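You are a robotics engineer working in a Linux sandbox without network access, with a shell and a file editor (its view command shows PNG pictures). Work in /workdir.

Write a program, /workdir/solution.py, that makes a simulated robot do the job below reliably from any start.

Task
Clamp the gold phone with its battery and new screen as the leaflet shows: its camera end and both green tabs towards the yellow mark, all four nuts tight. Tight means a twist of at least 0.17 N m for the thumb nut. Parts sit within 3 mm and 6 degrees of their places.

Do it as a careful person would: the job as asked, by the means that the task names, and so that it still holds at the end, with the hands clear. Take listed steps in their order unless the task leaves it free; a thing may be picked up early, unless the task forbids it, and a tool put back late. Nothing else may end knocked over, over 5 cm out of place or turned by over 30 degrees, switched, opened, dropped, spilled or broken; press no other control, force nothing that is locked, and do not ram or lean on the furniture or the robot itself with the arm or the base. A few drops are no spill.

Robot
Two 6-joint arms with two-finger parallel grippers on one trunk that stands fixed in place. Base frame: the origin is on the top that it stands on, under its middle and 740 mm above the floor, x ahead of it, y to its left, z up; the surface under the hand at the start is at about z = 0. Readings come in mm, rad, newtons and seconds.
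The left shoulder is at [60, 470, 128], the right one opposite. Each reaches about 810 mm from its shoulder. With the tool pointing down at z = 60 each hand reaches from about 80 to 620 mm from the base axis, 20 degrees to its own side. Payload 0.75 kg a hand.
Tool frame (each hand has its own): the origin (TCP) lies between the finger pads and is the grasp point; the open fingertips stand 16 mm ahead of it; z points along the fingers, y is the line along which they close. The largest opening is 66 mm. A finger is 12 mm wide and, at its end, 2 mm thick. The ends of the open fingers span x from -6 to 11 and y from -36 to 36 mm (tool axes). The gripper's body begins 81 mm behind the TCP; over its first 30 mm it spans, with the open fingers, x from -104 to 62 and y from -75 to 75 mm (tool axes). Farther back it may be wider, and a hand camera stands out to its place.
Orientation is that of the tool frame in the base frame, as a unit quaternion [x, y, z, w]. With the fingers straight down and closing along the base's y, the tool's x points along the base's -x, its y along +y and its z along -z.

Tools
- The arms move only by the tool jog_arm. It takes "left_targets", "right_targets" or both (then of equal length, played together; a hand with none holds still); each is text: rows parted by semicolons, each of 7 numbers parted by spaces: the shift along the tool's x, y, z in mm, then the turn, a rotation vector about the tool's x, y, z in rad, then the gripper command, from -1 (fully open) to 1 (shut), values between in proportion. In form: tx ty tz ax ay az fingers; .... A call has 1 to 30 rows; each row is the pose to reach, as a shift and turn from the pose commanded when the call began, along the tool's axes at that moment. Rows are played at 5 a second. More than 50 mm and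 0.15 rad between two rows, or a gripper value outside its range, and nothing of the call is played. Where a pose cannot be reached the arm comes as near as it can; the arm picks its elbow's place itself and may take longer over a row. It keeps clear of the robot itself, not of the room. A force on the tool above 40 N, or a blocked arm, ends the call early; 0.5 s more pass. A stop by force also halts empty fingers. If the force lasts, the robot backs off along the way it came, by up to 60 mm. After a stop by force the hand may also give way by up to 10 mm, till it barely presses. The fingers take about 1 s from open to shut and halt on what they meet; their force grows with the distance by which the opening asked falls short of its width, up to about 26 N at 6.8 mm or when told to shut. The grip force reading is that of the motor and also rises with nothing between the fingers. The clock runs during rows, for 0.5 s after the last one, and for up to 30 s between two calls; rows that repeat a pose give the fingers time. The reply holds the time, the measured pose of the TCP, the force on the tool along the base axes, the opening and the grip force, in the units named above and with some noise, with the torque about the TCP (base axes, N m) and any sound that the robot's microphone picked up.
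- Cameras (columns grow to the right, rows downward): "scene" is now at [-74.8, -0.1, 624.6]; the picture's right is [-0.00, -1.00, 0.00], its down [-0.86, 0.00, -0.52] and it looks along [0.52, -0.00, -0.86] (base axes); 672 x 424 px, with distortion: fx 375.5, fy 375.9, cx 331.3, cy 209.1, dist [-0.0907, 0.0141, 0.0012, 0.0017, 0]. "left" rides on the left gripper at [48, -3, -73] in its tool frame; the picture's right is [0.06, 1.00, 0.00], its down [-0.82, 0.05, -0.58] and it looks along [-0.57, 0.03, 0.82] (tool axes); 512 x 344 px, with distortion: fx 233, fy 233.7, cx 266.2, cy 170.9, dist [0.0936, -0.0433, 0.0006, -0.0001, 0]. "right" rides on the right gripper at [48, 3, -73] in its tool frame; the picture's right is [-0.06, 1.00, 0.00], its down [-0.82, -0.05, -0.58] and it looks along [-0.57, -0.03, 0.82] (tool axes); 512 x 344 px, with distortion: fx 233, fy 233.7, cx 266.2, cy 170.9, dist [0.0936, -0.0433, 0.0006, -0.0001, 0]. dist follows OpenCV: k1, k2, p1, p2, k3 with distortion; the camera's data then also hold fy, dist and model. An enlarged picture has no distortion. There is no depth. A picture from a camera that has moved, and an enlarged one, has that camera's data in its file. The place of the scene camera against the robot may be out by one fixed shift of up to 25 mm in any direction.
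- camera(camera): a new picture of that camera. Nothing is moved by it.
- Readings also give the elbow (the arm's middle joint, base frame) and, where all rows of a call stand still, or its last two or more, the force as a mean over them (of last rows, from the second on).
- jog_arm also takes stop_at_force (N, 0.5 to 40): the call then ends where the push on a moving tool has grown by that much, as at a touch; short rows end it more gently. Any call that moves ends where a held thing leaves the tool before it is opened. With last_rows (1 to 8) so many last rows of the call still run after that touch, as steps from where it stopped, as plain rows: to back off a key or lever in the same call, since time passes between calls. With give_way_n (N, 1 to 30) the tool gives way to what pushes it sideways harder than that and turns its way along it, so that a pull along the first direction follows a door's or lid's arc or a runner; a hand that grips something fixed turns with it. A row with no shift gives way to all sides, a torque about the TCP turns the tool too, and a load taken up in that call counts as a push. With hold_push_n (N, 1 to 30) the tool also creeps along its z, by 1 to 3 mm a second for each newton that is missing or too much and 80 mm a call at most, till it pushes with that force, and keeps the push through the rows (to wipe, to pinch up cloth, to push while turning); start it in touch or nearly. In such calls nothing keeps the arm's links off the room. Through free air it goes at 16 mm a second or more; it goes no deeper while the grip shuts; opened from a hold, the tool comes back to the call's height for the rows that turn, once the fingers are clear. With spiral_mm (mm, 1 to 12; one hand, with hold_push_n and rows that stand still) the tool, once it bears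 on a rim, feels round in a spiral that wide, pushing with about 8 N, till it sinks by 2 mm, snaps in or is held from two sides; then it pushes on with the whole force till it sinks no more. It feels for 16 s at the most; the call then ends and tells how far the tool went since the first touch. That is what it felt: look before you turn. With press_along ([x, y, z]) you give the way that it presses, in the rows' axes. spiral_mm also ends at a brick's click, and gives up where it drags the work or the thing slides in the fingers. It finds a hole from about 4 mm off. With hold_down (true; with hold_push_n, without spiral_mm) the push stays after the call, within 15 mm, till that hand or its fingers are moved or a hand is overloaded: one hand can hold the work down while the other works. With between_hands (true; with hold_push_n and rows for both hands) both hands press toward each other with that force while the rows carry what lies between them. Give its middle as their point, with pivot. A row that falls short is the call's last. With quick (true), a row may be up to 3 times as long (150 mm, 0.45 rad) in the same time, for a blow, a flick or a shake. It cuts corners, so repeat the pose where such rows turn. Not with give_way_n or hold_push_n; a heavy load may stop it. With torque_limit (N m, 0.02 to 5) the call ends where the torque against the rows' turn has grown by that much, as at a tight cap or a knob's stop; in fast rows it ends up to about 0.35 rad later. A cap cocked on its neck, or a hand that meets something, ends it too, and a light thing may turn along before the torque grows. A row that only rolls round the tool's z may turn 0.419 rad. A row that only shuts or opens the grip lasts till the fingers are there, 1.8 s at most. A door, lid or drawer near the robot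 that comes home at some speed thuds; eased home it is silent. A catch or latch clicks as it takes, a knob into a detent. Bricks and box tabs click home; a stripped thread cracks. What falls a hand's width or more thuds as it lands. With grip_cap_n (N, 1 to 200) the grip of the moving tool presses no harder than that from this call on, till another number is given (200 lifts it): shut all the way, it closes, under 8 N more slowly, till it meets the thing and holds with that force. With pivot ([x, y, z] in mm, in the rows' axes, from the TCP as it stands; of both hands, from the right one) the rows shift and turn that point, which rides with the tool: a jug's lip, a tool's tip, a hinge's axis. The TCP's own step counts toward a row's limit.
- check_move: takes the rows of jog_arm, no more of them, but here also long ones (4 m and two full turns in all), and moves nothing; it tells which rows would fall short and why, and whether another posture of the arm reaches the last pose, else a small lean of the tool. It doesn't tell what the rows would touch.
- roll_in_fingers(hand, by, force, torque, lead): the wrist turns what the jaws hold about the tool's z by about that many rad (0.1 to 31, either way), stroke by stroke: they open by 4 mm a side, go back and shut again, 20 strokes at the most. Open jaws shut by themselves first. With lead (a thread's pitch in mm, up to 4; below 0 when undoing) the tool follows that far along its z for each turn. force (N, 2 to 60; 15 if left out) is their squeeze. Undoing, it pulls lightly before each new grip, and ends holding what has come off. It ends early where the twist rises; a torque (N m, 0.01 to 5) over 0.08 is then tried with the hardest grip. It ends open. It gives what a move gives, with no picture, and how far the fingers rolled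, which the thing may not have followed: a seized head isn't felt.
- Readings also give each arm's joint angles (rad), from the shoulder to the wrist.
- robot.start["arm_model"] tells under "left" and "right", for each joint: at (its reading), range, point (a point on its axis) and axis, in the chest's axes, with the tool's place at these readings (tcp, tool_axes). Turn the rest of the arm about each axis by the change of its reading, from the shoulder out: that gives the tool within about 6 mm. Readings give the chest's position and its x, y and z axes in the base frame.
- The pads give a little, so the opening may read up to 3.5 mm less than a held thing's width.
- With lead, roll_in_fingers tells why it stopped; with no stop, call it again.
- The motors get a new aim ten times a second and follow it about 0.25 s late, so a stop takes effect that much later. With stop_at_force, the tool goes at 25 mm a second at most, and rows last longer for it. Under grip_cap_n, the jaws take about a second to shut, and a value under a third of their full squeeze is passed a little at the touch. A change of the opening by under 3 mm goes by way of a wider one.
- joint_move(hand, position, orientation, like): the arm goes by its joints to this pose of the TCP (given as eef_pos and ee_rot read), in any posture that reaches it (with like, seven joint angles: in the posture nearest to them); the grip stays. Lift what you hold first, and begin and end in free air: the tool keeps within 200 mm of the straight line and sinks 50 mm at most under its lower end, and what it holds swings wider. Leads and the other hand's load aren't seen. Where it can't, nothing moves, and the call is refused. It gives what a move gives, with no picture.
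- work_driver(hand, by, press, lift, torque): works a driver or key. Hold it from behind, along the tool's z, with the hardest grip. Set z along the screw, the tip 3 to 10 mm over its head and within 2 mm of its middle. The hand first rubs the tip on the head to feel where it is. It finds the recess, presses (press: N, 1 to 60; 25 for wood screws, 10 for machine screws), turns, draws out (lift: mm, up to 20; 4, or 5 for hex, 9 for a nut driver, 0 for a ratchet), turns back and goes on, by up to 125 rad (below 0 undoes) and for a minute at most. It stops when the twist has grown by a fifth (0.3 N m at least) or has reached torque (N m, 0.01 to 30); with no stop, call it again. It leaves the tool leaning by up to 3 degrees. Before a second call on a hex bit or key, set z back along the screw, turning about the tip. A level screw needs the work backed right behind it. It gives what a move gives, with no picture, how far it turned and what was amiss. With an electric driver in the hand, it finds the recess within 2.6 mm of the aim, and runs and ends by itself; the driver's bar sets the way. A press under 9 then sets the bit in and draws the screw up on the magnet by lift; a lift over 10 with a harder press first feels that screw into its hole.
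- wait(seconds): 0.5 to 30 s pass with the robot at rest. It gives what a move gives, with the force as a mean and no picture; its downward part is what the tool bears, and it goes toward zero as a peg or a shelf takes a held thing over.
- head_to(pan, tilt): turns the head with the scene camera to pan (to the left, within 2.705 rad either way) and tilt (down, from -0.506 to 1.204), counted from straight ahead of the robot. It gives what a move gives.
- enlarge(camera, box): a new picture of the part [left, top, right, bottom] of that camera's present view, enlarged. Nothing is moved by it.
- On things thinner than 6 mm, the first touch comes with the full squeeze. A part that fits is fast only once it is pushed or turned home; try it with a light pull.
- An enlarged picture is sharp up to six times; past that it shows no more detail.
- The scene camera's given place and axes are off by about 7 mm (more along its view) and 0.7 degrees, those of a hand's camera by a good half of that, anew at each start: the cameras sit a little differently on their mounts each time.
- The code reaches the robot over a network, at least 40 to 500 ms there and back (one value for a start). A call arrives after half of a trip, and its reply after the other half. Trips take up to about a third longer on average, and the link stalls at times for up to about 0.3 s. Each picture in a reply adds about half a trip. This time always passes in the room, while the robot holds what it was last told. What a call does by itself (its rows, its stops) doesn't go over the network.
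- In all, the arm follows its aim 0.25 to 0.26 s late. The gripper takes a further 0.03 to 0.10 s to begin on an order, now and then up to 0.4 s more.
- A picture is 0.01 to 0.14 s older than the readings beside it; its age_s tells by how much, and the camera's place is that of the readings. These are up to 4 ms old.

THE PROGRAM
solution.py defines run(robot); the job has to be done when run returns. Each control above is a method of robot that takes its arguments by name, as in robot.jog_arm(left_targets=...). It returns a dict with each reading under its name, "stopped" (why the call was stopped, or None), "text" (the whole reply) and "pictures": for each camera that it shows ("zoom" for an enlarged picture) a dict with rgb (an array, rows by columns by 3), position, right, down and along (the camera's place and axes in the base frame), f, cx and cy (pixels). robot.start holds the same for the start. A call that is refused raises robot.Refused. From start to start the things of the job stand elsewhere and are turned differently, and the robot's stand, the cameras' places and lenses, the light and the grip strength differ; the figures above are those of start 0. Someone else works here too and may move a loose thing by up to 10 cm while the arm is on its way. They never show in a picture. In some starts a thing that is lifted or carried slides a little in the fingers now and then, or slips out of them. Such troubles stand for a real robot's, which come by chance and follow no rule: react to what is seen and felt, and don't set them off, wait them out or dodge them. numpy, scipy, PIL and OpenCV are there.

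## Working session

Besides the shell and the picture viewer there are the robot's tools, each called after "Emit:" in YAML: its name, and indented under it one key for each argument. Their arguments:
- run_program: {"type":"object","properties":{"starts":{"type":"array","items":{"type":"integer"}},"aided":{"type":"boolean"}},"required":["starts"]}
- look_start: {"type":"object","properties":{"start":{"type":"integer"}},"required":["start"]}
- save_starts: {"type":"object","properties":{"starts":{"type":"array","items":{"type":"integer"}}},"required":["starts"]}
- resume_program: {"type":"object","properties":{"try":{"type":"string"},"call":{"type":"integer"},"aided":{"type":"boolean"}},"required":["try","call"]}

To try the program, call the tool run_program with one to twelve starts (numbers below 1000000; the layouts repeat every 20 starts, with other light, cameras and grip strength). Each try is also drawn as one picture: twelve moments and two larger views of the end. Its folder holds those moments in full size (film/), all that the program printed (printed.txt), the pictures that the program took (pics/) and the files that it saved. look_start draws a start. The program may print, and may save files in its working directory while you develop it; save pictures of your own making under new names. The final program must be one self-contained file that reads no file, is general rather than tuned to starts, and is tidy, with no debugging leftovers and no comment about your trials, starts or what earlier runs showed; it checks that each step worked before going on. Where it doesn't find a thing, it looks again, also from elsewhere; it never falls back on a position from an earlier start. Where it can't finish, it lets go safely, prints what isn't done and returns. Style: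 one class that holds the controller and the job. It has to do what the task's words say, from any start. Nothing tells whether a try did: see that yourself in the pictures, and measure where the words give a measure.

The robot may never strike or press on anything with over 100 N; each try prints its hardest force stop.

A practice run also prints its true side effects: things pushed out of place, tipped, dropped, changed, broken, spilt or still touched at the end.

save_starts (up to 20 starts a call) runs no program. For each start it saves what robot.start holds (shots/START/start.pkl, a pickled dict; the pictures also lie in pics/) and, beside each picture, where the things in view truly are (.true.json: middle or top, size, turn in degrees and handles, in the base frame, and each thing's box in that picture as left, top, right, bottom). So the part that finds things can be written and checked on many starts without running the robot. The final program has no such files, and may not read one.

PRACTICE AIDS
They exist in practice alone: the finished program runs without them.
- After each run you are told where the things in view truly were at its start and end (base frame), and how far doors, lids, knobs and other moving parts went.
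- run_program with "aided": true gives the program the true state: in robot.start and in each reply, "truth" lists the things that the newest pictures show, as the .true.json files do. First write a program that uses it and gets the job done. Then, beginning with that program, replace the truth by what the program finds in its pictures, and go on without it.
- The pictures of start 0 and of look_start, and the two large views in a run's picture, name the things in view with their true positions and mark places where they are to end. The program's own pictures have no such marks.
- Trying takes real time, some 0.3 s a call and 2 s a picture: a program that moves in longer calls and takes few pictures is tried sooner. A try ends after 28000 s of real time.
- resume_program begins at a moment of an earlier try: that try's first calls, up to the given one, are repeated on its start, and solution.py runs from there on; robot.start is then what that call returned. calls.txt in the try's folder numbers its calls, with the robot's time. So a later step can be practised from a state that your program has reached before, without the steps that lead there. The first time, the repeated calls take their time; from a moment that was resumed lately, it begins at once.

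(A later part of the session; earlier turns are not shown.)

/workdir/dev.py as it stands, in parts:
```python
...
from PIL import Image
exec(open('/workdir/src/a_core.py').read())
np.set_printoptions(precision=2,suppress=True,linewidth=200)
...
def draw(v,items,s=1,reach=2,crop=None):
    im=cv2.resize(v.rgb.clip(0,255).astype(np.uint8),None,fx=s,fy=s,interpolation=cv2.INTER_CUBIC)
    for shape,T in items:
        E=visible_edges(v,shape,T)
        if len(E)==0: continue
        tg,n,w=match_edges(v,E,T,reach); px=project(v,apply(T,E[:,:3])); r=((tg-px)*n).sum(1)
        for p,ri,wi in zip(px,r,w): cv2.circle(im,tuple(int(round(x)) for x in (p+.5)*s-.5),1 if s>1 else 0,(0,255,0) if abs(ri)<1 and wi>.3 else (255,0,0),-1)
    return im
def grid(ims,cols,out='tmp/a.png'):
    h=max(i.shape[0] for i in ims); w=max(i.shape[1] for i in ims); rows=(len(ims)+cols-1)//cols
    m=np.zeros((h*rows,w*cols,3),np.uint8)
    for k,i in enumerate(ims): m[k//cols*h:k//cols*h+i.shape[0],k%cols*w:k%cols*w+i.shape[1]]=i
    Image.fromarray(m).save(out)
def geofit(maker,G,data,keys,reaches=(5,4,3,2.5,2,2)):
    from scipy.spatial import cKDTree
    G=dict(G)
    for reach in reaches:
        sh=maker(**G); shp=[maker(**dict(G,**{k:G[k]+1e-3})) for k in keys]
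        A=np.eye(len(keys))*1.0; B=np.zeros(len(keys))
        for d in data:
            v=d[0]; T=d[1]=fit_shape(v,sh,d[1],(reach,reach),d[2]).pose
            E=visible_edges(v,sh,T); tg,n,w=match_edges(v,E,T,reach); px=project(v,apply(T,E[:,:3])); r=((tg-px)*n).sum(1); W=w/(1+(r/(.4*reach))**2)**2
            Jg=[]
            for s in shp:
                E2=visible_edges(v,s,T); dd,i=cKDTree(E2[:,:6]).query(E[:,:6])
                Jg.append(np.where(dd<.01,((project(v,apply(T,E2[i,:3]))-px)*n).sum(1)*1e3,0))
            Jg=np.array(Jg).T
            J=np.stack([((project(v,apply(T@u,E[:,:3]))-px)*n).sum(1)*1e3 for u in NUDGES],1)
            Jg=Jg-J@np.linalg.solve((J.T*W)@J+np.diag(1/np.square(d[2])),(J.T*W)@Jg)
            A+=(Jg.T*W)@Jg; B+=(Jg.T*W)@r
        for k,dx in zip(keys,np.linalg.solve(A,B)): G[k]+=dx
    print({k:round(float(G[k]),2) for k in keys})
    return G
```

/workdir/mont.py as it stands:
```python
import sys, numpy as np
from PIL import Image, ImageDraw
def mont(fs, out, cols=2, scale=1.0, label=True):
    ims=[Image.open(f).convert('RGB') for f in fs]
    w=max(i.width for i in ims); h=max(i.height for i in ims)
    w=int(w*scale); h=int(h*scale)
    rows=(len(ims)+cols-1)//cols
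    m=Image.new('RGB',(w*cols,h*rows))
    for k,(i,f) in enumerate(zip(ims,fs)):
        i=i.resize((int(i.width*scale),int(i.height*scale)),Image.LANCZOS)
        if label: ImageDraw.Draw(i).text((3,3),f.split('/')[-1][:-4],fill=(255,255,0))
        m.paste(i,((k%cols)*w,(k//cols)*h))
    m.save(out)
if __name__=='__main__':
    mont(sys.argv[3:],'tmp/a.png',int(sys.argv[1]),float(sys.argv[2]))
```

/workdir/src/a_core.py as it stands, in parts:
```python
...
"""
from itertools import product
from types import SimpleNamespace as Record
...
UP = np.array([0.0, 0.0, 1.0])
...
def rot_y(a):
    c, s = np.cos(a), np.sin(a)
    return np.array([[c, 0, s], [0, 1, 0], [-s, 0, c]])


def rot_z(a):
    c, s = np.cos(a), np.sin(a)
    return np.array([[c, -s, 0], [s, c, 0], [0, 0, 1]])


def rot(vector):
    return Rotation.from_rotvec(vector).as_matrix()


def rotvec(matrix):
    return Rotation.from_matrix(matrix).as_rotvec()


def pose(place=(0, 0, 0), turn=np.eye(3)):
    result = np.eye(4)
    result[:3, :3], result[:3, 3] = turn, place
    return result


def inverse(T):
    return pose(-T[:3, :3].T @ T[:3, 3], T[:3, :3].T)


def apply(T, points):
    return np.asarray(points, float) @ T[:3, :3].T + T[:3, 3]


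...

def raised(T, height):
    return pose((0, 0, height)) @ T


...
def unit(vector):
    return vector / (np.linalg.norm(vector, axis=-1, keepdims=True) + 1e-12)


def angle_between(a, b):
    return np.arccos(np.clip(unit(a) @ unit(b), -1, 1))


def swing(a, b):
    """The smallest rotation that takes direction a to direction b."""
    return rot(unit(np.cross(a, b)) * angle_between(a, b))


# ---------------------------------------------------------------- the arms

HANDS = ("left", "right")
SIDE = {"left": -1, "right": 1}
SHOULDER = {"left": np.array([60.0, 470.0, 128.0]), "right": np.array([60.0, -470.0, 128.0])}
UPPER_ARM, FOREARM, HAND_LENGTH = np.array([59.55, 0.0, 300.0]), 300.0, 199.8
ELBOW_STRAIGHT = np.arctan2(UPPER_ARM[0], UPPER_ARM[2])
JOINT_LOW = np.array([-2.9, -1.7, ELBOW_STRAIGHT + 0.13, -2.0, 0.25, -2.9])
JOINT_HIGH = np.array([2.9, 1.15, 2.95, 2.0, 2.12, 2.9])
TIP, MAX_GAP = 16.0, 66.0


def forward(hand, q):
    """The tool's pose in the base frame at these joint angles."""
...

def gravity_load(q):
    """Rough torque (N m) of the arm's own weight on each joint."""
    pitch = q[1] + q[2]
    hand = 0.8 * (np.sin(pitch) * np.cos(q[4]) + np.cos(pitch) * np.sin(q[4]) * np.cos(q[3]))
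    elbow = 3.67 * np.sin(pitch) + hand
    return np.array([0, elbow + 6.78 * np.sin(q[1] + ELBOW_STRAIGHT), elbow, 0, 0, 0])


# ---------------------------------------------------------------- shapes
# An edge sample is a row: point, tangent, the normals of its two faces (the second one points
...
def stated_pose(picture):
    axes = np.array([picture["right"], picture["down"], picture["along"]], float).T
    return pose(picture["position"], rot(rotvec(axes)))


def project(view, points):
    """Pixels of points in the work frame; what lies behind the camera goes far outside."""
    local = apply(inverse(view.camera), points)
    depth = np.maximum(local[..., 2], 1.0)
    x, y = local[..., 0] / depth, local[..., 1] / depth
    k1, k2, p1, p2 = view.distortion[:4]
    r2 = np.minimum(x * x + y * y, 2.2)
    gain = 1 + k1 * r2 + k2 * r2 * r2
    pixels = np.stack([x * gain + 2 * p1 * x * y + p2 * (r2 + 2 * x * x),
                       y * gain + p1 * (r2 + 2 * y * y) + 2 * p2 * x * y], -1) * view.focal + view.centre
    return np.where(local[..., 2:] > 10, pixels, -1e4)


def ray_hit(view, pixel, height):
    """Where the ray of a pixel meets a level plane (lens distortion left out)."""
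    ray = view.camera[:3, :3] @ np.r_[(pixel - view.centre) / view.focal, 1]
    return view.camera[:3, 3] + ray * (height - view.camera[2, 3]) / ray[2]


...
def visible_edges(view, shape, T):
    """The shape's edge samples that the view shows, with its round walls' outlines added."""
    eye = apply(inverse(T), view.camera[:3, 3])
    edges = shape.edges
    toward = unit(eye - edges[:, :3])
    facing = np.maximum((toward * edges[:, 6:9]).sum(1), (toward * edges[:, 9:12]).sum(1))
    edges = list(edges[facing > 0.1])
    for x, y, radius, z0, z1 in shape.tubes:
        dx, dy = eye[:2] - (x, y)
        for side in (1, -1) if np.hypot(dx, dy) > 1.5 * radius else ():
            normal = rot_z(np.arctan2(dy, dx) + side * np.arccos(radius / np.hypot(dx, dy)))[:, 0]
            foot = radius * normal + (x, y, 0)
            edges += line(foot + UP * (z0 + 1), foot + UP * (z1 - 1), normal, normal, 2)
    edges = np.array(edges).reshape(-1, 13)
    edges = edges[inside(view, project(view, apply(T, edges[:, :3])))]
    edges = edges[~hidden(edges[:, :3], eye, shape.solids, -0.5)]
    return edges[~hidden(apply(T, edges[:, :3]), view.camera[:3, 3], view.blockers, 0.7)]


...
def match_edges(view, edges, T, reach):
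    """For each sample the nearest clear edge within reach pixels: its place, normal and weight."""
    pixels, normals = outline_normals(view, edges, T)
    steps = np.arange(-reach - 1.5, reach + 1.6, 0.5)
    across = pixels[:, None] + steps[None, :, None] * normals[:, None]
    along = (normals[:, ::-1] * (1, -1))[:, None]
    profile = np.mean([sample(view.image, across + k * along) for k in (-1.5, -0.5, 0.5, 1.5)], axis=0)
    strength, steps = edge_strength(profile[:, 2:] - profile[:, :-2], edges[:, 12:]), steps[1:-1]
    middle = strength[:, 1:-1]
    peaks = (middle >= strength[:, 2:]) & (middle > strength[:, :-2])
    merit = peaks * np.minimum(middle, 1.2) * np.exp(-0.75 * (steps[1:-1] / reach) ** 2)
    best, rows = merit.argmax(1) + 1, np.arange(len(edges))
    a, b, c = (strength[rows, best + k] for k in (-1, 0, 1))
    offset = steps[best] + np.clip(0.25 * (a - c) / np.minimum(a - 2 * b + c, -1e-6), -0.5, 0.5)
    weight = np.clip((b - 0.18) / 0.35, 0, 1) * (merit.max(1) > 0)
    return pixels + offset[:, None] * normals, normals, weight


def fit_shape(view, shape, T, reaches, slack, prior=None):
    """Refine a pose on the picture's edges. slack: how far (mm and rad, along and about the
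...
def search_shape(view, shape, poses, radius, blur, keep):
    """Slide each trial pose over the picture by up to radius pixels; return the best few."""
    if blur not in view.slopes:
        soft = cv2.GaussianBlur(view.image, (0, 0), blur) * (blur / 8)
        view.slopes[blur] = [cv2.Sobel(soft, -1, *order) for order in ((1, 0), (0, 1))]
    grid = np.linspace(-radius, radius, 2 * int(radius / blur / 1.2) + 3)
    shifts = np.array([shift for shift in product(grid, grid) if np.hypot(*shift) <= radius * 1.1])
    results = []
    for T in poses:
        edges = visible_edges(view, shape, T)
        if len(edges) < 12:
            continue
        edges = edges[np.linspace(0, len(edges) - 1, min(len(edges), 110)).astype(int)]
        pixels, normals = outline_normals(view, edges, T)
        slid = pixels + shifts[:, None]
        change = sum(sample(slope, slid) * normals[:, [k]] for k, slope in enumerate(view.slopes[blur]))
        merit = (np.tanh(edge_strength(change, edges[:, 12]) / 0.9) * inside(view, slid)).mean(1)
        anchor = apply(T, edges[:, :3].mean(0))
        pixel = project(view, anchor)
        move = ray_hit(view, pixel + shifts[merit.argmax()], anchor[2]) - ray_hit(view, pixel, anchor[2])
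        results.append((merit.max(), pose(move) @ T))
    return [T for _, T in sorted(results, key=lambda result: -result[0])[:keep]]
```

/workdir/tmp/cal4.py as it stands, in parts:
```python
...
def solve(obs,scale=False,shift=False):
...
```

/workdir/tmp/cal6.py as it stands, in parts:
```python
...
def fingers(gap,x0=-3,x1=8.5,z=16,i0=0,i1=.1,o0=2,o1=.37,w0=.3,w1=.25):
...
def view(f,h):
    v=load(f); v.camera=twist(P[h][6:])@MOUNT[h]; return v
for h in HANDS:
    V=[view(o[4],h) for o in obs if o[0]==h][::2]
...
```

View /workdir/tmp/a.png

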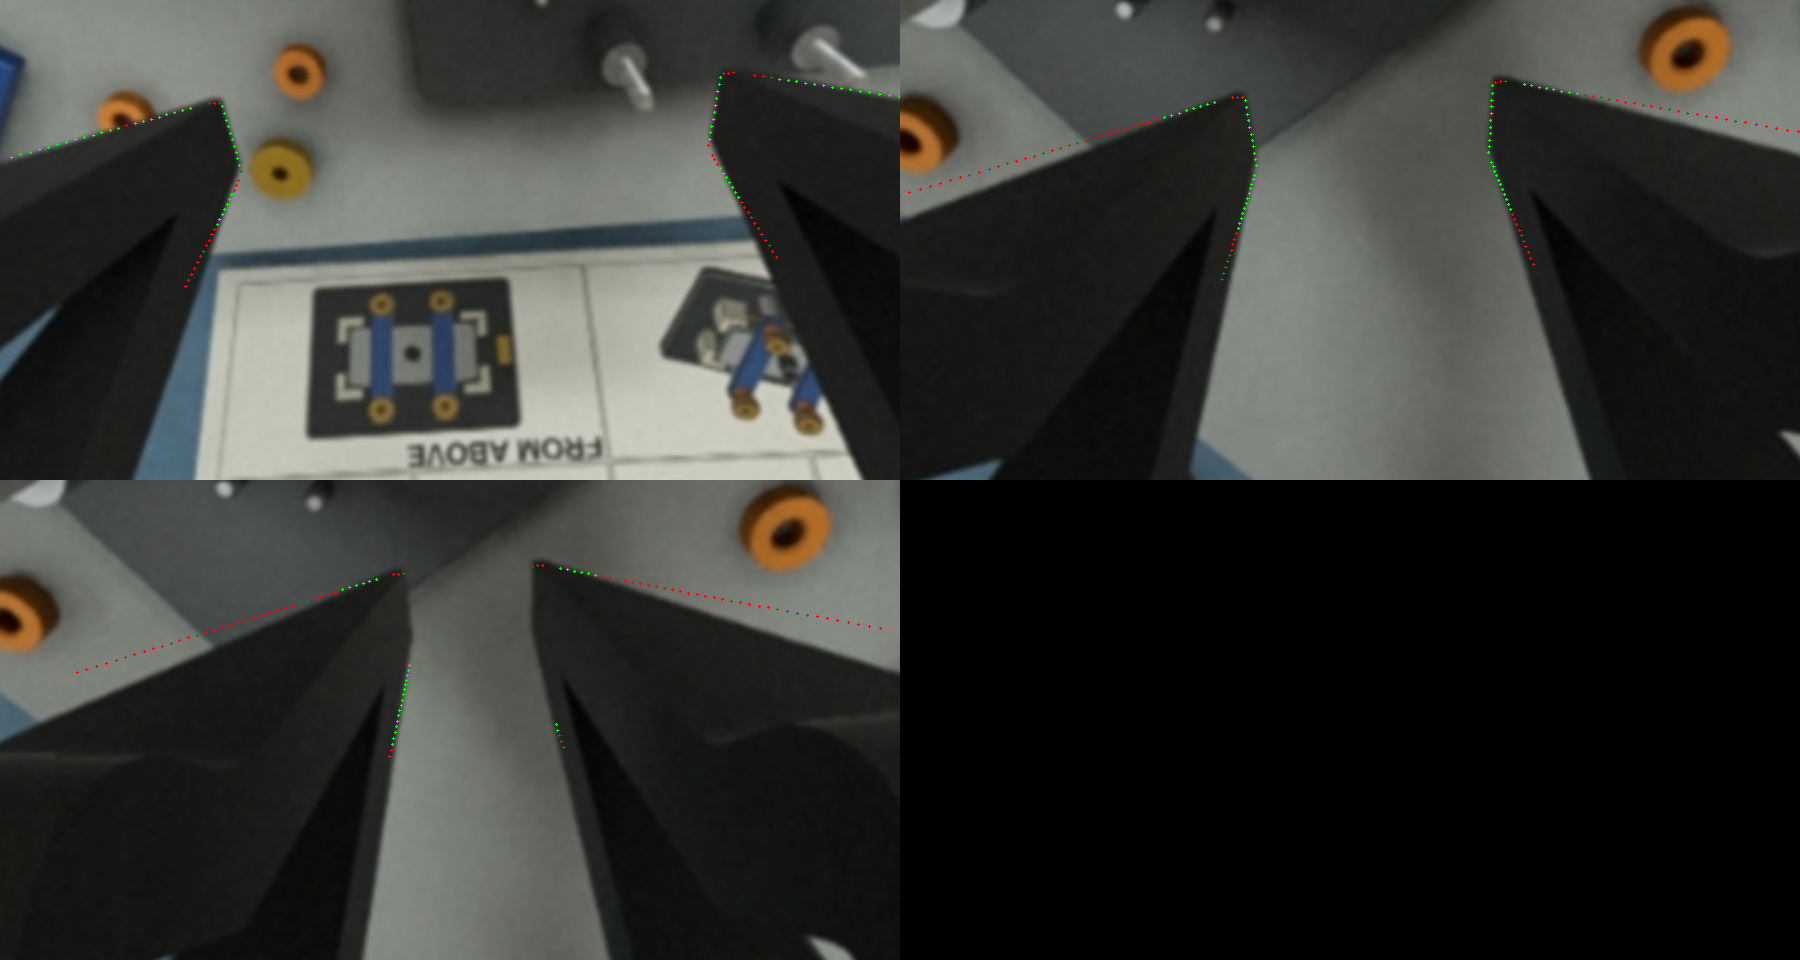

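```bash
cd /workdir && python3 - <<'E'
s=open('dev.py').read()
s=s.replace("""        sh=maker(**G); shp=[maker(**dict(G,**{k:G[k]+1e-3})) for k in keys]
        A=np""","""        A=np""").replace("""            v=d[0]; T=d[1]""","""            kw=d[3] if len(d)>3 else {}
            sh=maker(**G,**kw); shp=[maker(**dict(G,**{k:G[k]+1e-3}),**kw) for k in keys]
            v=d[0]; T=d[1]""")
open('dev.py','w').write(s)
s=open('tmp/cal6.py').read()
s=s[:s.index('for h in HANDS')]+'''
data=[[view(f'runs/005_start5/pics/{f}_right.png','right'),np.eye(4),[1e-3]*3+[1e-5]*3,dict(gap=g)] for f,g in(('003',65.9),('006',65.9),('108',33),('110',16.5),('113',0))]
G=geofit(fingers,dict(x0=-3.2,x1=8,i0=0,i1=.1,o0=2,o1=.4,w0=.25,w1=.22,z=16),data,['x0','x1','i0','o0','o1','w0','w1','i1','z'],(6,5,4,3,2,2,2,2))
ims=[]
for d in data[1:]:
    sh=fingers(**G,**d[3]); ft=fit_shape(d[0],sh,np.eye(4),(3,2,2),[4]*3+[1e-4]*3); print(d[3],ft.pose[:3,3],ft.score)
    ims.append(draw(d[0],[(sh,np.eye(4))],3)[270:750,340:1240])
for h in HANDS:
    V=[view(o[4],h) for o in obs if o[0]==h][::2]
    F=[fit_shape(v,fingers(65.9,**G),np.eye(4),(3,2,2),[4]*3+[1e-4]*3) for v in V]; a=np.array([[*f.pose[:3,3],f.score] for f in F]); print(h,a.mean(0),a.std(0))
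grid(ims,2)
'''
open('tmp/cal6.py','w').write(s)
E
python3 tmp/cal6.py
```

```text
{'x0': -4.05, 'x1': 8.37, 'i0': -0.06, 'o0': 0.83, 'o1': 0.24, 'w0': 0.11, 'w1': 0.31, 'i1': 0.15, 'z': 15.74}
{'gap': 65.9} [-0.19  0.    0.02] 0.4674803767211209
{'gap': 33} [-0.18  0.05  0.23] 0.5746998867879516
{'gap': 16.5} [0.1  0.24 0.1 ] 0.6226693951775646
{'gap': 0} [-0.17  0.22 -0.06] 0.9460420106587182
left [-0.16 -0.05 -0.84  0.4 ] [0.17 0.08 0.1  0.04]
right [-0.35  0.06  0.    0.42] [0.15 0.04 0.09 0.04]
```

View /workdir/tmp/a.png

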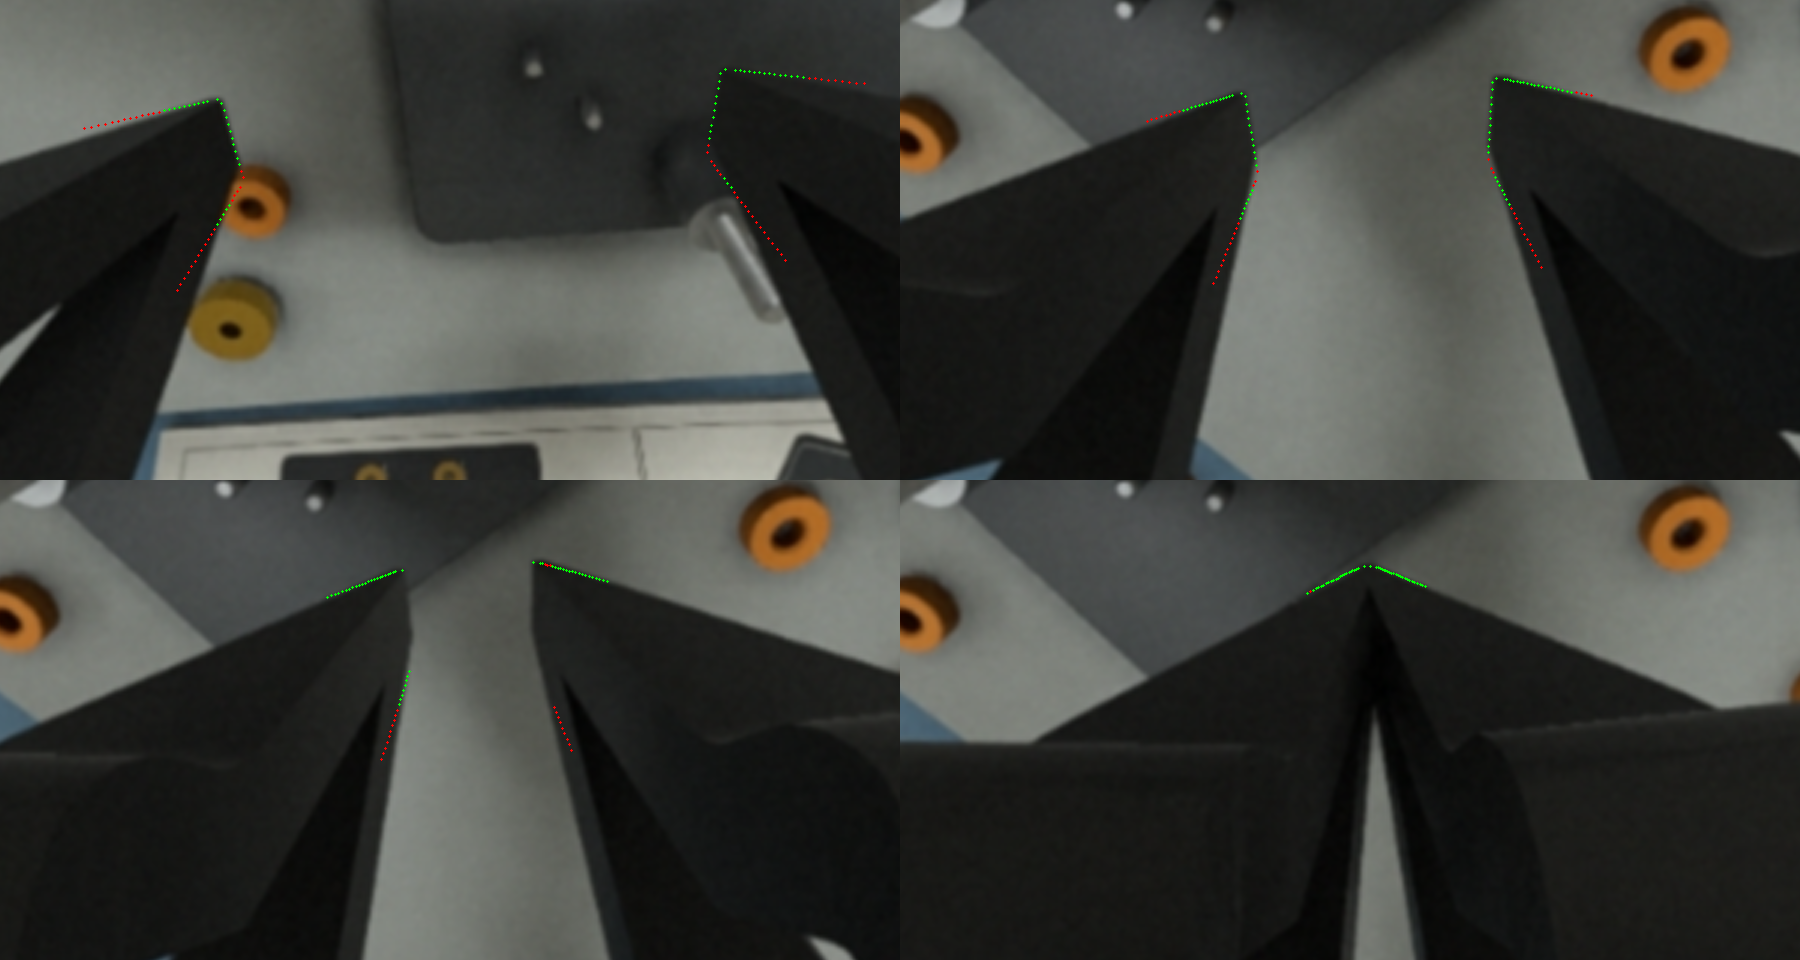

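```bash
cd /workdir && python3 - <<'E'
s=open('tmp/cal6.py').read()
s=s[:s.index('data=[[view')]+'''
from scipy.ndimage import distance_transform_edt as edt
def sdf(V):
    g=np.max([v.rgb.mean(2) for v in V],0) if len(V)<3 else np.percentile([v.rgb.mean(2) for v in V],80,axis=0)
    g=cv2.resize(g.astype(np.float32),None,fx=4,fy=4,interpolation=cv2.INTER_CUBIC); loc=cv2.dilate(g,np.ones((21,21))); m=g<(28+np.maximum(loc,50))/2
    return ((edt(~m)-edt(m))/4).astype(np.float32)
S=[(65.9,[view(o[4],'right') for o in obs if o[0]=='right'])]+[(g,[view(f'runs/005_start5/pics/{f}_right.png','right')]) for f,g in(('108',33),('110',16.5),('113',0))]
S=[(g,V[0],sdf(V)) for g,V in S]
keys=['x0','x1','i0','o0','o1','w0','w1','i1','z']; x0=np.array([-3.2,8,0,1.5,.4,.25,.22,.1,16])
from scipy.ndimage import map_coordinates
def res(x):
    out=[(x-x0)/np.array([3,3,1,1,.3,.3,.3,.1,2])]
    for g,v,d in S:
        G=dict(zip(keys,x)); 
        def corner(s,a,b,h): return np.array([(G['x0']-G['w0']*h,G['x1']+G['w1']*h)[a],s*(g/2+(G['i0']+G['i1']*h,G['o0']+G['o1']*h)[b]),G['z']-h])
        pts=[]
        for s in(1,-1):
            pts+=[corner(s,1,1,h) for h in range(1,22)]
            if g>5: pts+=[corner(s,0,0,h) for h in range(1,22)]+[corner(s,0,0,0)*t+corner(s,1,0,0)*(1-t) for t in np.linspace(.1,.9,9)]
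        p=(project(v,np.array(pts))+.5)*4-.5; out.append(map_coordinates(d,p.T[::-1],order=1)*3)
    return np.concatenate(out)
r=least_squares(res,x0,loss='soft_l1',diff_step=None); G=dict(zip(keys,r.x)); print({k:round(float(v),3) for k,v in G.items()},np.std(r.fun)/3)
grid([draw(v,[(fingers(g,**G),np.eye(4))],3)[270:750,340:1240] for g,v,d in S],2)
for h in HANDS:
    V=[view(o[4],h) for o in obs if o[0]==h][::2]
    F=[fit_shape(v,fingers(65.9,**G),np.eye(4),(3,2,2),[4]*3+[1e-4]*3) for v in V]; a=np.array([[*f.pose[:3,3],f.score] for f in F]); print(h,a.mean(0),a.std(0))
'''
open('tmp/cal6.py','w').write(s)
E
python3 tmp/cal6.py
```

```text
{'x0': -2.106, 'x1': 8.086, 'i0': 0.225, 'o0': 1.74, 'o1': 0.379, 'w0': 0.357, 'w1': 0.221, 'i1': 0.103, 'z': 16.609} 0.4994781644209452
left [ 0.42  0.06 -1.34  0.81] [0.05 0.05 0.17 0.1 ]
right [ 0.09  0.02 -0.27  0.87] [0.02 0.02 0.08 0.08]
```

```bash
cd /workdir && python3 - <<'E'
s=open('src/a_core.py').read()
head=s[:s.index('# ---------------------------------------------------------------- shapes')]
head=head.replace('''def raised(T, height):''','''def deviation(T, other, axes=np.eye(3)):
    """The shift and turn from one pose to the other, along and about these axes."""
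    return np.r_[(other[:3, 3] - T[:3, 3]) @ axes, rotvec(other[:3, :3] @ T[:3, :3].T) @ axes]


def displaced(T, change, axes=np.eye(3)):
    return pose(T[:3, 3] + axes @ change[:3], rot(axes @ change[3:]) @ T[:3, :3])


def raised(T, height):''')
head=head.replace('''def swing(a, b):
    """The smallest rotation that takes direction a to direction b."""
    return rot(unit(np.cross(a, b)) * angle_between(a, b))
''','''def swing(a, b):
    """The smallest rotation that takes direction a to direction b."""
    return rot(unit(np.cross(a, b)) * angle_between(a, b))


def pointing_down(yaw=0.0, lean=0.0):
    """A tool orientation, leaning about the line along which the fingers close."""
    return rot_z(yaw) @ rot_y(lean + np.pi)


def turns(count):
    return [rot_z(2 * np.pi * k / count) for k in range(count)]
''')
head=head.replace('''TIP, MAX_GAP = 16.0, 66.0
''','''TIP, MAX_GAP = 16.0, 66.0
CAMERA_MOUNT = {"left": pose((47.7, -2.9, -73.0), rot((-0.4905, -0.4615, 1.4596))),
                "right": pose((47.7, 2.8, -73.8), rot((-0.4692, -0.4980, 1.5743)))}
''')
head=head[:head.index('def gravity_load')]+'''def within_reach(hand, T, reach=598.0):
    """The pose, drawn level towards the shoulder as far as it takes to reach it."""
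    wrist = T[:3, 3] - T[:3, 2] * HAND_LENGTH - SHOULDER[hand]
    excess = np.hypot(*wrist[:2]) - np.sqrt(max(reach ** 2 - wrist[2] ** 2, 0))
    return pose(-max(excess, 0) * unit(wrist * (1, 1, 0))) @ T


def sag_and_play(q):
    """How far each joint sags under the arm's weight, and how far it trails a command that moves."""
    pitch = q[1] + q[2]
    elbow = 3.67 * np.sin(pitch) + 0.8 * (np.sin(pitch) * np.cos(q[4]) + np.cos(pitch) * np.sin(q[4]) * np.cos(q[3]))
    shoulder = elbow + 6.78 * np.sin(q[1] + ELBOW_STRAIGHT)
    return (np.array([0, 2.55 * shoulder, 2.8 * elbow, 0, 0, 0]) * 1e-3,
            np.array([6, 3 + 1.3 * abs(shoulder), 9.5, 4, 3, 7]) * 1e-3)


'''
open('src/a_core.py','w').write(head)
E
cat > src/b_shapes.py <<'E'
# ---------------------------------------------------------------- shapes
# An edge sample is a row: point, tangent, the normals of its two faces (the second one points
# out of the outline) and its polarity (1: brighter inside the outline, -1: darker, 0: either).
# A solid is convex: rows of face normal and offset, negative inside.

def rectangle(a, b, radius=0.0, centre=(0, 0)):
    steps = np.linspace(0, 1, 4) if radius else [0]
    return np.array([(sx * (a - radius) + radius * np.cos((k + t) * np.pi / 2),
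                      sy * (b - radius) + radius * np.sin((k + t) * np.pi / 2))
                     for k, (sx, sy) in enumerate(((1, 1), (-1, 1), (-1, -1), (1, -1)))
                     for t in steps]) + centre


def circle(radius, centre=(0, 0), count=24):
    t = np.arange(count) * 2 * np.pi / count
    return radius / np.cos(np.pi / count) * np.c_[np.cos(t), np.sin(t)] + centre


def line(a, b, face, outward, step, polarity=0):
    a, b = np.array(a, float), np.array(b, float)
    count = max(1, round(np.linalg.norm(b - a) / step))
    return [[*(a + (b - a) * (i + 0.5) / count), *unit(b - a), *face, *outward, polarity]
            for i in range(count)]


def rim(outline, z, up, step=np.inf, polarity=0, flat=False):
    """Edge samples round a level outline: a face's border or, if flat, a pattern on a face."""
    rows = []
    for a, b in zip(outline, np.roll(outline, -1, 0)):
        outward = unit(np.array([b[1] - a[1], a[0] - b[0], 0.0])) * (0.05 if flat else 1)
        rows += line((*a, z), (*b, z), (0, 0, up), outward, step, polarity)
    return rows


def uprights(outline, z0, z1, step):
    rows = []
    for before, corner, after in zip(np.roll(outline, 1, 0), outline, np.roll(outline, -1, 0)):
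        faces = [unit(np.array([d[1], -d[0], 0.0])) for d in (corner - before, after - corner)]
        rows += line((*corner, z0), (*corner, z1), *faces, step)
    return rows


def prism(outline, z0, z1):
    return np.array([(*p, z) for p in outline for z in (z0, z1)])


def post(radius, z0, z1, centre=(0, 0)):
    return prism(circle(radius * 0.97, centre, 10), z0, z1)


def block(xs, ys, zs):
    return np.array(list(product(xs, ys, zs)), float)


def wire_frame(corners, step):
    """Points along the edges of a convex hull."""
    hull = ConvexHull(corners)
    points = [corners]
    for i, k in product(range(len(hull.simplices)), range(3)):
        other = hull.neighbors[i, k]
        if other > i and hull.equations[i, :3] @ hull.equations[other, :3] < 0.999:
            a, b = corners[np.delete(hull.simplices[i], k)]
            points.append(np.linspace(a, b, int(np.linalg.norm(b - a) / step) + 2)[1:-1])
    return np.vstack(points)


def make_shape(lumps, edges=(), tubes=(), spots=(), step=6, **more):
    """lumps: the corners of its convex pieces; tubes: its round walls; spots: marks that tell its
    sides apart, each a point, a plain point on the same face, the face's way up and a colour."""
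    points = np.vstack([wire_frame(lump, step) for lump in lumps])
    return Record(solids=[np.unique(ConvexHull(lump).equations.round(5), axis=0) for lump in lumps],
                  points=points, middle=(points.min(0) + points.max(0)) / 2,
                  edges=np.array(edges).reshape(-1, 13), tubes=tubes, spots=spots, **more)


def body(shape, T=np.eye(4)):
    """A shape's room when it stands at this pose."""
    points = apply(T, shape.points)
    normals = [solid[:, :3] @ T[:3, :3].T for solid in shape.solids]
    return Record(points=points, low=points.min(0), high=points.max(0),
                  solids=[np.c_[n, solid[:, 3] - n @ T[:3, 3]] for n, solid in zip(normals, shape.solids)])


def clearance(moving, others, enough):
    """The least distance between one body and the others, as far as it is less than enough."""
    least = enough
    for other in others:
        if (moving.low < other.high + least).all() and (other.low < moving.high + least).all():
            for a, b in ((moving, other), (other, moving)):
                near = a.points[((a.points > b.low - enough) & (a.points < b.high + enough)).all(1)]
                for solid in b.solids if len(near) else ():
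                    least = min(least, (near @ solid[:, :3].T + solid[:, 3]).max(1).min())
    return least


def passage(points, ways, solid, grow=0.0):
    """Where the lines from the points along the ways enter and leave a solid, in lengths of the way."""
    rate = ways @ solid[:, :3].T + 1e-9
    t = (grow - points @ solid[:, :3].T - solid[:, 3]) / rate
    return np.where(rate < 0, t, -np.inf).max(1), np.where(rate > 0, t, np.inf).min(1)


def height_above(points, bodies):
    """How far the points can sink together before one of them meets the table or a body."""
    least = points[:, 2].min()
    for other in bodies:
        if (points.min(0) < other.high)[:2].all() and (other.low < points.max(0))[:2].all():
            for solid in other.solids:
                enter, leave = passage(points, -UP, solid, -0.5)
                least = min(least, enter[enter < leave].min(initial=np.inf) - 0.5)
    return least


def finger_corner(gap, side, front, outer, height):
    return np.array([8.2 + 0.22 * height if front else -2 - 0.36 * height,
                     side * (gap / 2 + (1.75 + 0.38 * height if outer else 0.2 + 0.1 * height)), TIP - height])


@lru_cache(None)
def fingers(gap):
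    lumps, edges = [], []
    for side in (1, -1):
        corner = partial(finger_corner, gap, side)
        lumps.append(np.array([corner(*which) for which in product((0, 1), (0, 1), (0, 77))]))
        lumps.append(block((-32, 36), side * (gap / 2 + np.array([4, 38])), (-81, -50)))
        edges += line(corner(1, 1, 1), corner(1, 1, 22), (1, 0, 0), (0, side, 0.38), 1, -1)
        edges += line(corner(0, 0, 1), corner(0, 0, 22), (0, -side, 0), (-1, 0, 0.36), 1, -1)
        edges += line(corner(0, 0, 0), corner(1, 0, 0), (0, -side, 0), UP, 1, -1)
    return make_shape(lumps, edges, step=4)


PALM = make_shape([block((-110, 68), (-81, 81), (-111, -75)), block((-123, 68), (-81, 81), (-230, -105)),
                   block((30, 80), (-28, 28), (-110, -58))], step=20)

DARK, GREEN, YELLOW = (-0.58, -0.58, -0.58), (-0.7, 1.0, -0.3), (0.5, 0.5, -1.0)
QUARTERS = ((-1, -1), (1, -1), (1, 1), (-1, 1))
PLATE_TOP, PIN_TOP, COLLAR_TOP, STUD_TOP = 18.0, 30.3, 51.0, 81.1
STUDS = [(52.0 * u, 30.0 * v) for u, v in QUARTERS]


def clamp_shape():
    outline = rectangle(75, 100, 8)
    lumps, tubes = [prism(outline, 8, PLATE_TOP - 0.4)], []
    edges = rim(outline, 17.1, 1, 4, -1) + rim(outline, 7.6, -1, 4, -1)
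    edges += rim(rectangle(14.3, 6.3, 0, (0, 89.1)), 18.2, 1, 2, 1, True)
    for stud, (u, v) in zip(STUDS, QUARTERS):
        lumps += [post(7, PLATE_TOP, COLLAR_TOP, stud), post(3, COLLAR_TOP, STUD_TOP - 0.5, stud)]
        tubes += [(*stud, 7, PLATE_TOP, COLLAR_TOP), (*stud, 3, COLLAR_TOP, STUD_TOP - 1)]
        edges += rim(circle(7, stud, 14), COLLAR_TOP, 1) + rim(circle(2, stud, 8), STUD_TOP, 1)
        for pin in ((35 * u, 54.4 * v), (21.4 * u, 67.9 * v)):
            lumps.append(post(2.4, PLATE_TOP, PIN_TOP - 0.5, pin))
            edges += rim(circle(1.6, pin, 8), PIN_TOP, 1, polarity=1)
    return make_shape(lumps, edges, tubes, [((0, 89, 18.2), (0, -89, 18.2), 1, YELLOW)])


CLAMP = clamp_shape()
BOARD = make_shape([prism(rectangle(150, 425), 0, 8)], rim(rectangle(150, 425), 8, 1, 10, 1), step=10)
LEAFLET_SHEET = rectangle(217, 153, 0, (0, 153))
LEAFLET = make_shape([prism(LEAFLET_SHEET, -6, 0)], rim(LEAFLET_SHEET, 0, 1, 8, 1), step=15)
TRUNK = [make_shape([post(62, 0, 90), post(42, 90, 650)], step=20)] + [
    make_shape([post(115, 0, 25, SHOULDER[hand][:2]), post(85, 25, 190, SHOULDER[hand][:2])], step=20)
    for hand in HANDS]


E
cat > src/d_pictures.py <<'E'
# ---------------------------------------------------------------- pictures

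def make_view(picture, camera, blockers=()):
    """A picture with the pose of its camera and the bodies that may hide things in it."""
    smooth = cv2.GaussianBlur(picture["rgb"].astype(np.float32), (0, 0), 0.7)
    return Record(rgb=smooth, image=np.sqrt(smooth + 8), camera=camera, blockers=list(blockers), slopes={},
                  size=np.array(smooth.shape[1::-1]), centre=np.array([picture["cx"], picture["cy"]]),
                  focal=np.array([picture["f"], picture.get("fy", picture["f"])]),
                  distortion=np.array(picture.get("dist", np.zeros(5)), float))


def stated_pose(picture):
    axes = np.array([picture["right"], picture["down"], picture["along"]], float).T
    return pose(picture["position"], rot(rotvec(axes)))


def project(view, points):
    """Pixels of points in the work frame; what lies behind the camera goes far outside."""
    local = apply(inverse(view.camera), points)
    depth = np.maximum(local[..., 2], 1.0)
    x, y = local[..., 0] / depth, local[..., 1] / depth
    k1, k2, p1, p2 = view.distortion[:4]
    r2 = np.minimum(x * x + y * y, 2.2)
    gain = 1 + k1 * r2 + k2 * r2 * r2
    pixels = np.stack([x * gain + 2 * p1 * x * y + p2 * (r2 + 2 * x * x),
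                       y * gain + p1 * (r2 + 2 * y * y) + 2 * p2 * x * y], -1) * view.focal + view.centre
    return np.where(local[..., 2:] > 10, pixels, -1e4)


def ray_hit(view, pixel, height):
    """Where the ray of a pixel meets a level plane (lens distortion left out)."""
    ray = view.camera[:3, :3] @ np.r_[(pixel - view.centre) / view.focal, 1]
    return view.camera[:3, 3] + ray * (height - view.camera[2, 3]) / ray[2]


def magnification(view, point):
    """Pixels to a millimetre at this point."""
    return view.focal[0] / max(apply(inverse(view.camera), point)[2], 20)


def inside(view, pixels, border=3):
    return ((pixels > border) & (pixels < view.size - 1 - border)).all(-1)


def sample(image, pixels):
    pixels = pixels.astype(np.float32)
    return cv2.remap(image, pixels[..., 0], pixels[..., 1], cv2.INTER_LINEAR, borderMode=cv2.BORDER_REPLICATE)


def hidden(points, eye, bodies, grow):
    """Which points have one of the bodies, grown by so much, between them and the eye."""
    result = np.zeros(len(points), bool)
    low, high = np.minimum(points.min(0, initial=np.inf), eye), np.maximum(points.max(0, initial=-np.inf), eye)
    for other in bodies:
        for solid in other.solids if (low < other.high + 1).all() and (other.low - 1 < high).all() else ():
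            enter, leave = passage(points, eye - points, solid, grow)
            result |= np.maximum(enter, 0) < np.minimum(leave, 1)
    return result


def in_sight(view, shape, T, points):
    """Which of these points of a shape the view shows."""
    eye, placed = view.camera[:3, 3], apply(T, points)
    own = Record(solids=shape.solids, low=np.full(3, -np.inf), high=np.full(3, np.inf))
    return (inside(view, project(view, placed)) & ~hidden(points, apply(inverse(T), eye), [own], -0.5)
            & ~hidden(placed, eye, view.blockers, 0.7))


def visible_edges(view, shape, T):
    """The shape's edge samples that the view shows, with its round walls' outlines added."""
    eye = apply(inverse(T), view.camera[:3, 3])
    edges = shape.edges
    toward = unit(eye - edges[:, :3])
    facing = np.maximum((toward * edges[:, 6:9]).sum(1), (toward * edges[:, 9:12]).sum(1))
    edges = [edges[facing > 0.1]]
    for x, y, radius, z0, z1 in shape.tubes:
        dx, dy = eye[:2] - (x, y)
        for side in (1, -1) if np.hypot(dx, dy) > 1.5 * radius else ():
            normal = rot_z(np.arctan2(dy, dx) + side * np.arccos(radius / np.hypot(dx, dy)))[:, 0]
            foot = radius * normal + (x, y, 0)
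            edges.append(line(foot + UP * (z0 + 1), foot + UP * (z1 - 1), normal, normal, 2))
    edges = np.vstack(edges)
    return edges[in_sight(view, shape, T, edges[:, :3])]


def outline_normals(view, edges, T):
    pixels = project(view, apply(T, edges[:, :3]))
    along = unit(project(view, apply(T, edges[:, :3] + 0.3 * edges[:, 3:6])) - pixels)
    outward = project(view, apply(T, edges[:, :3] + 0.3 * edges[:, 9:12])) - pixels
    normals = np.c_[along[:, 1], -along[:, 0]]
    return pixels, normals * np.where((outward * normals).sum(1) < 0, -1, 1)[:, None]


def edge_strength(change, polarity):
    return np.where(polarity * change.sum(-1) > 0, 0, np.linalg.norm(change, axis=-1))


def match_edges(view, edges, T, reach):
    """For each sample the nearest clear edge within reach pixels: its place, normal and weight."""
    pixels, normals = outline_normals(view, edges, T)
    steps = np.arange(-reach - 1.5, reach + 1.6, 0.5)
    across = pixels[:, None] + steps[None, :, None] * normals[:, None]
    along = (normals[:, ::-1] * (1, -1))[:, None]
    profile = np.mean([sample(view.image, across + k * along) for k in (-1.5, -0.5, 0.5, 1.5)], axis=0)
    strength, steps = edge_strength(profile[:, 2:] - profile[:, :-2], edges[:, 12:]), steps[1:-1]
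    middle = strength[:, 1:-1]
    peaks = (middle >= strength[:, 2:]) & (middle > strength[:, :-2])
    merit = peaks * np.minimum(middle, 1.2) * np.exp(-0.75 * (steps[1:-1] / reach) ** 2)
    best, rows = merit.argmax(1) + 1, np.arange(len(edges))
    a, b, c = (strength[rows, best + k] for k in (-1, 0, 1))
    offset = steps[best] + np.clip(0.25 * (a - c) / np.minimum(a - 2 * b + c, -1e-6), -0.5, 0.5)
    weight = np.clip((b - 0.18) / 0.35, 0, 1) * (merit.max(1) > 0)
    return pixels + offset[:, None] * normals, normals, weight


def spot_evidence(view, shape, T):
    """From 1 if the shape's marks show where this pose has them to -1 if they don't; 0 if unseen."""
    votes = []
    for mark, plain, up, colour in shape.spots:
        points = np.array([mark, plain], float)
        facing = up * unit(apply(inverse(T), view.camera[:3, 3]) - mark)[2] > 0.2
        if facing and in_sight(view, shape, T, points).all():
            patch = apply(T, points[:, None] + block((-1, 1), (-1, 1), [0]))
            marked, unmarked = sample(view.image, project(view, patch)).mean(1)
            votes.append(np.clip((marked - unmarked) @ colour - 1, -1, 1))
    return np.mean(votes or 0)


def fit_shape(views, shape, T, reaches, slack, prior=None, axes=np.eye(3)):
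    """Refine a pose on the pictures' edges, sought within these reaches (pixels) in turn. slack:
    how far it may lie from the prior, along and about the axes. The score is the share of edges found."""
    prior = T if prior is None else prior
    stiffness = np.diag(1 / np.square(slack))
    for reach in reaches:
        seen = [(view, visible_edges(view, shape, T)) for view in views]
        seen = [(view, edges) for view, edges in seen if len(edges) >= 12]
        if not seen:
            return Record(pose=T, score=0.0, merit=0.0, count=0.0, information=stiffness)
        matches = [match_edges(view, edges, T, reach) for view, edges in seen]
        targets, normals, weight = (np.concatenate(column) for column in zip(*matches))
        for _ in range(3):
            trials = [T] + [displaced(T, nudge * 1e-3, axes) for nudge in np.eye(6)]
            pixels = np.hstack([project(view, np.array([apply(trial, edges[:, :3]) for trial in trials]))
                                for view, edges in seen])
            miss = ((targets - pixels[0]) * normals).sum(1)
            jacobian = ((pixels[1:] - pixels[0]) * normals).sum(2).T / 1e-3
            trusted = 0.3 * jacobian.T * weight / (1 + (miss / (0.35 * reach)) ** 2) ** 2
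            step = np.linalg.solve(trusted @ jacobian + stiffness,
                                   trusted @ miss + stiffness @ deviation(T, prior, axes))
            T = displaced(T, step, axes)
    found = weight * np.exp(-((miss - jacobian @ step) / (0.5 * reaches[-1])) ** 2)
    return Record(pose=T, score=found.mean(), count=found.sum(), information=trusted @ jacobian,
                  merit=found.mean() + 0.2 * spot_evidence(views[0], shape, T))


def search_shape(view, shape, poses, radius, blur, keep):
    """Slide each trial pose over the picture by up to radius pixels; return the best few."""
    if blur not in view.slopes:
        soft = cv2.GaussianBlur(view.image, (0, 0), blur) * (blur / 8)
        view.slopes[blur] = [cv2.Sobel(soft, -1, *order) for order in ((1, 0), (0, 1))]
    grid = np.linspace(-radius, radius, 2 * int(radius / blur / 1.2) + 3)
    shifts = np.array([shift for shift in product(grid, grid) if np.hypot(*shift) <= radius * 1.1])
    results = []
    for T in poses:
        edges = visible_edges(view, shape, T)
        if len(edges) < 12:
            continue
        edges = edges[np.linspace(0, len(edges) - 1, min(len(edges), 110)).astype(int)]
        pixels, normals = outline_normals(view, edges, T)
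        slid = pixels + shifts[:, None]
        change = sum(sample(slope, slid) * normals[:, [k]] for k, slope in enumerate(view.slopes[blur]))
        merit = (np.tanh(edge_strength(change, edges[:, 12]) / 0.9) * inside(view, slid)).mean(1)
        anchor = apply(T, edges[:, :3].mean(0))
        pixel = project(view, anchor)
        move = ray_hit(view, pixel + shifts[merit.argmax()], anchor[2]) - ray_hit(view, pixel, anchor[2])
        results.append((merit.max(), pose(move) @ T))
    return [T for _, T in sorted(results, key=lambda result: -result[0])[:keep]]


def locate(view, shape, poses, radius, blur, slack, keep=4):
    """The best fit that a search from these trial poses leads to."""
    reaches = [reach for reach in (12, 8, 5, 3) if reach <= 3 * blur] + [2, 2]
    fits = [fit_shape([view], shape, T, reaches, slack) for T in search_shape(view, shape, poses, radius, blur, keep)]
    return max(fits, key=lambda fit: fit.merit, default=Record(pose=poses[0], score=0.0, merit=0.0, count=0.0))


def peaks(response, places, spacing, count):
    """The places of a map's highest values, with the values, at least spacing apart."""
    response, result = response.copy(), []
    for _ in range(count):
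        best = np.unravel_index(response.argmax(), response.shape)
        result.append((places[best], response[best]))
        response[np.linalg.norm(places - places[best], axis=-1) < spacing] = -np.inf
    return result


E
python3 - <<'E'
import re
s=open('/workdir/src/a_core.py').read()
s=s.replace("from itertools import product","from functools import lru_cache, partial\nfrom itertools import product")
open('/workdir/src/a_core.py','w').write(s)
E
python3 mont.py 2 1.2 runs/007_start{0,3}/pics/003_scene.png
```

```text
(no output)
```

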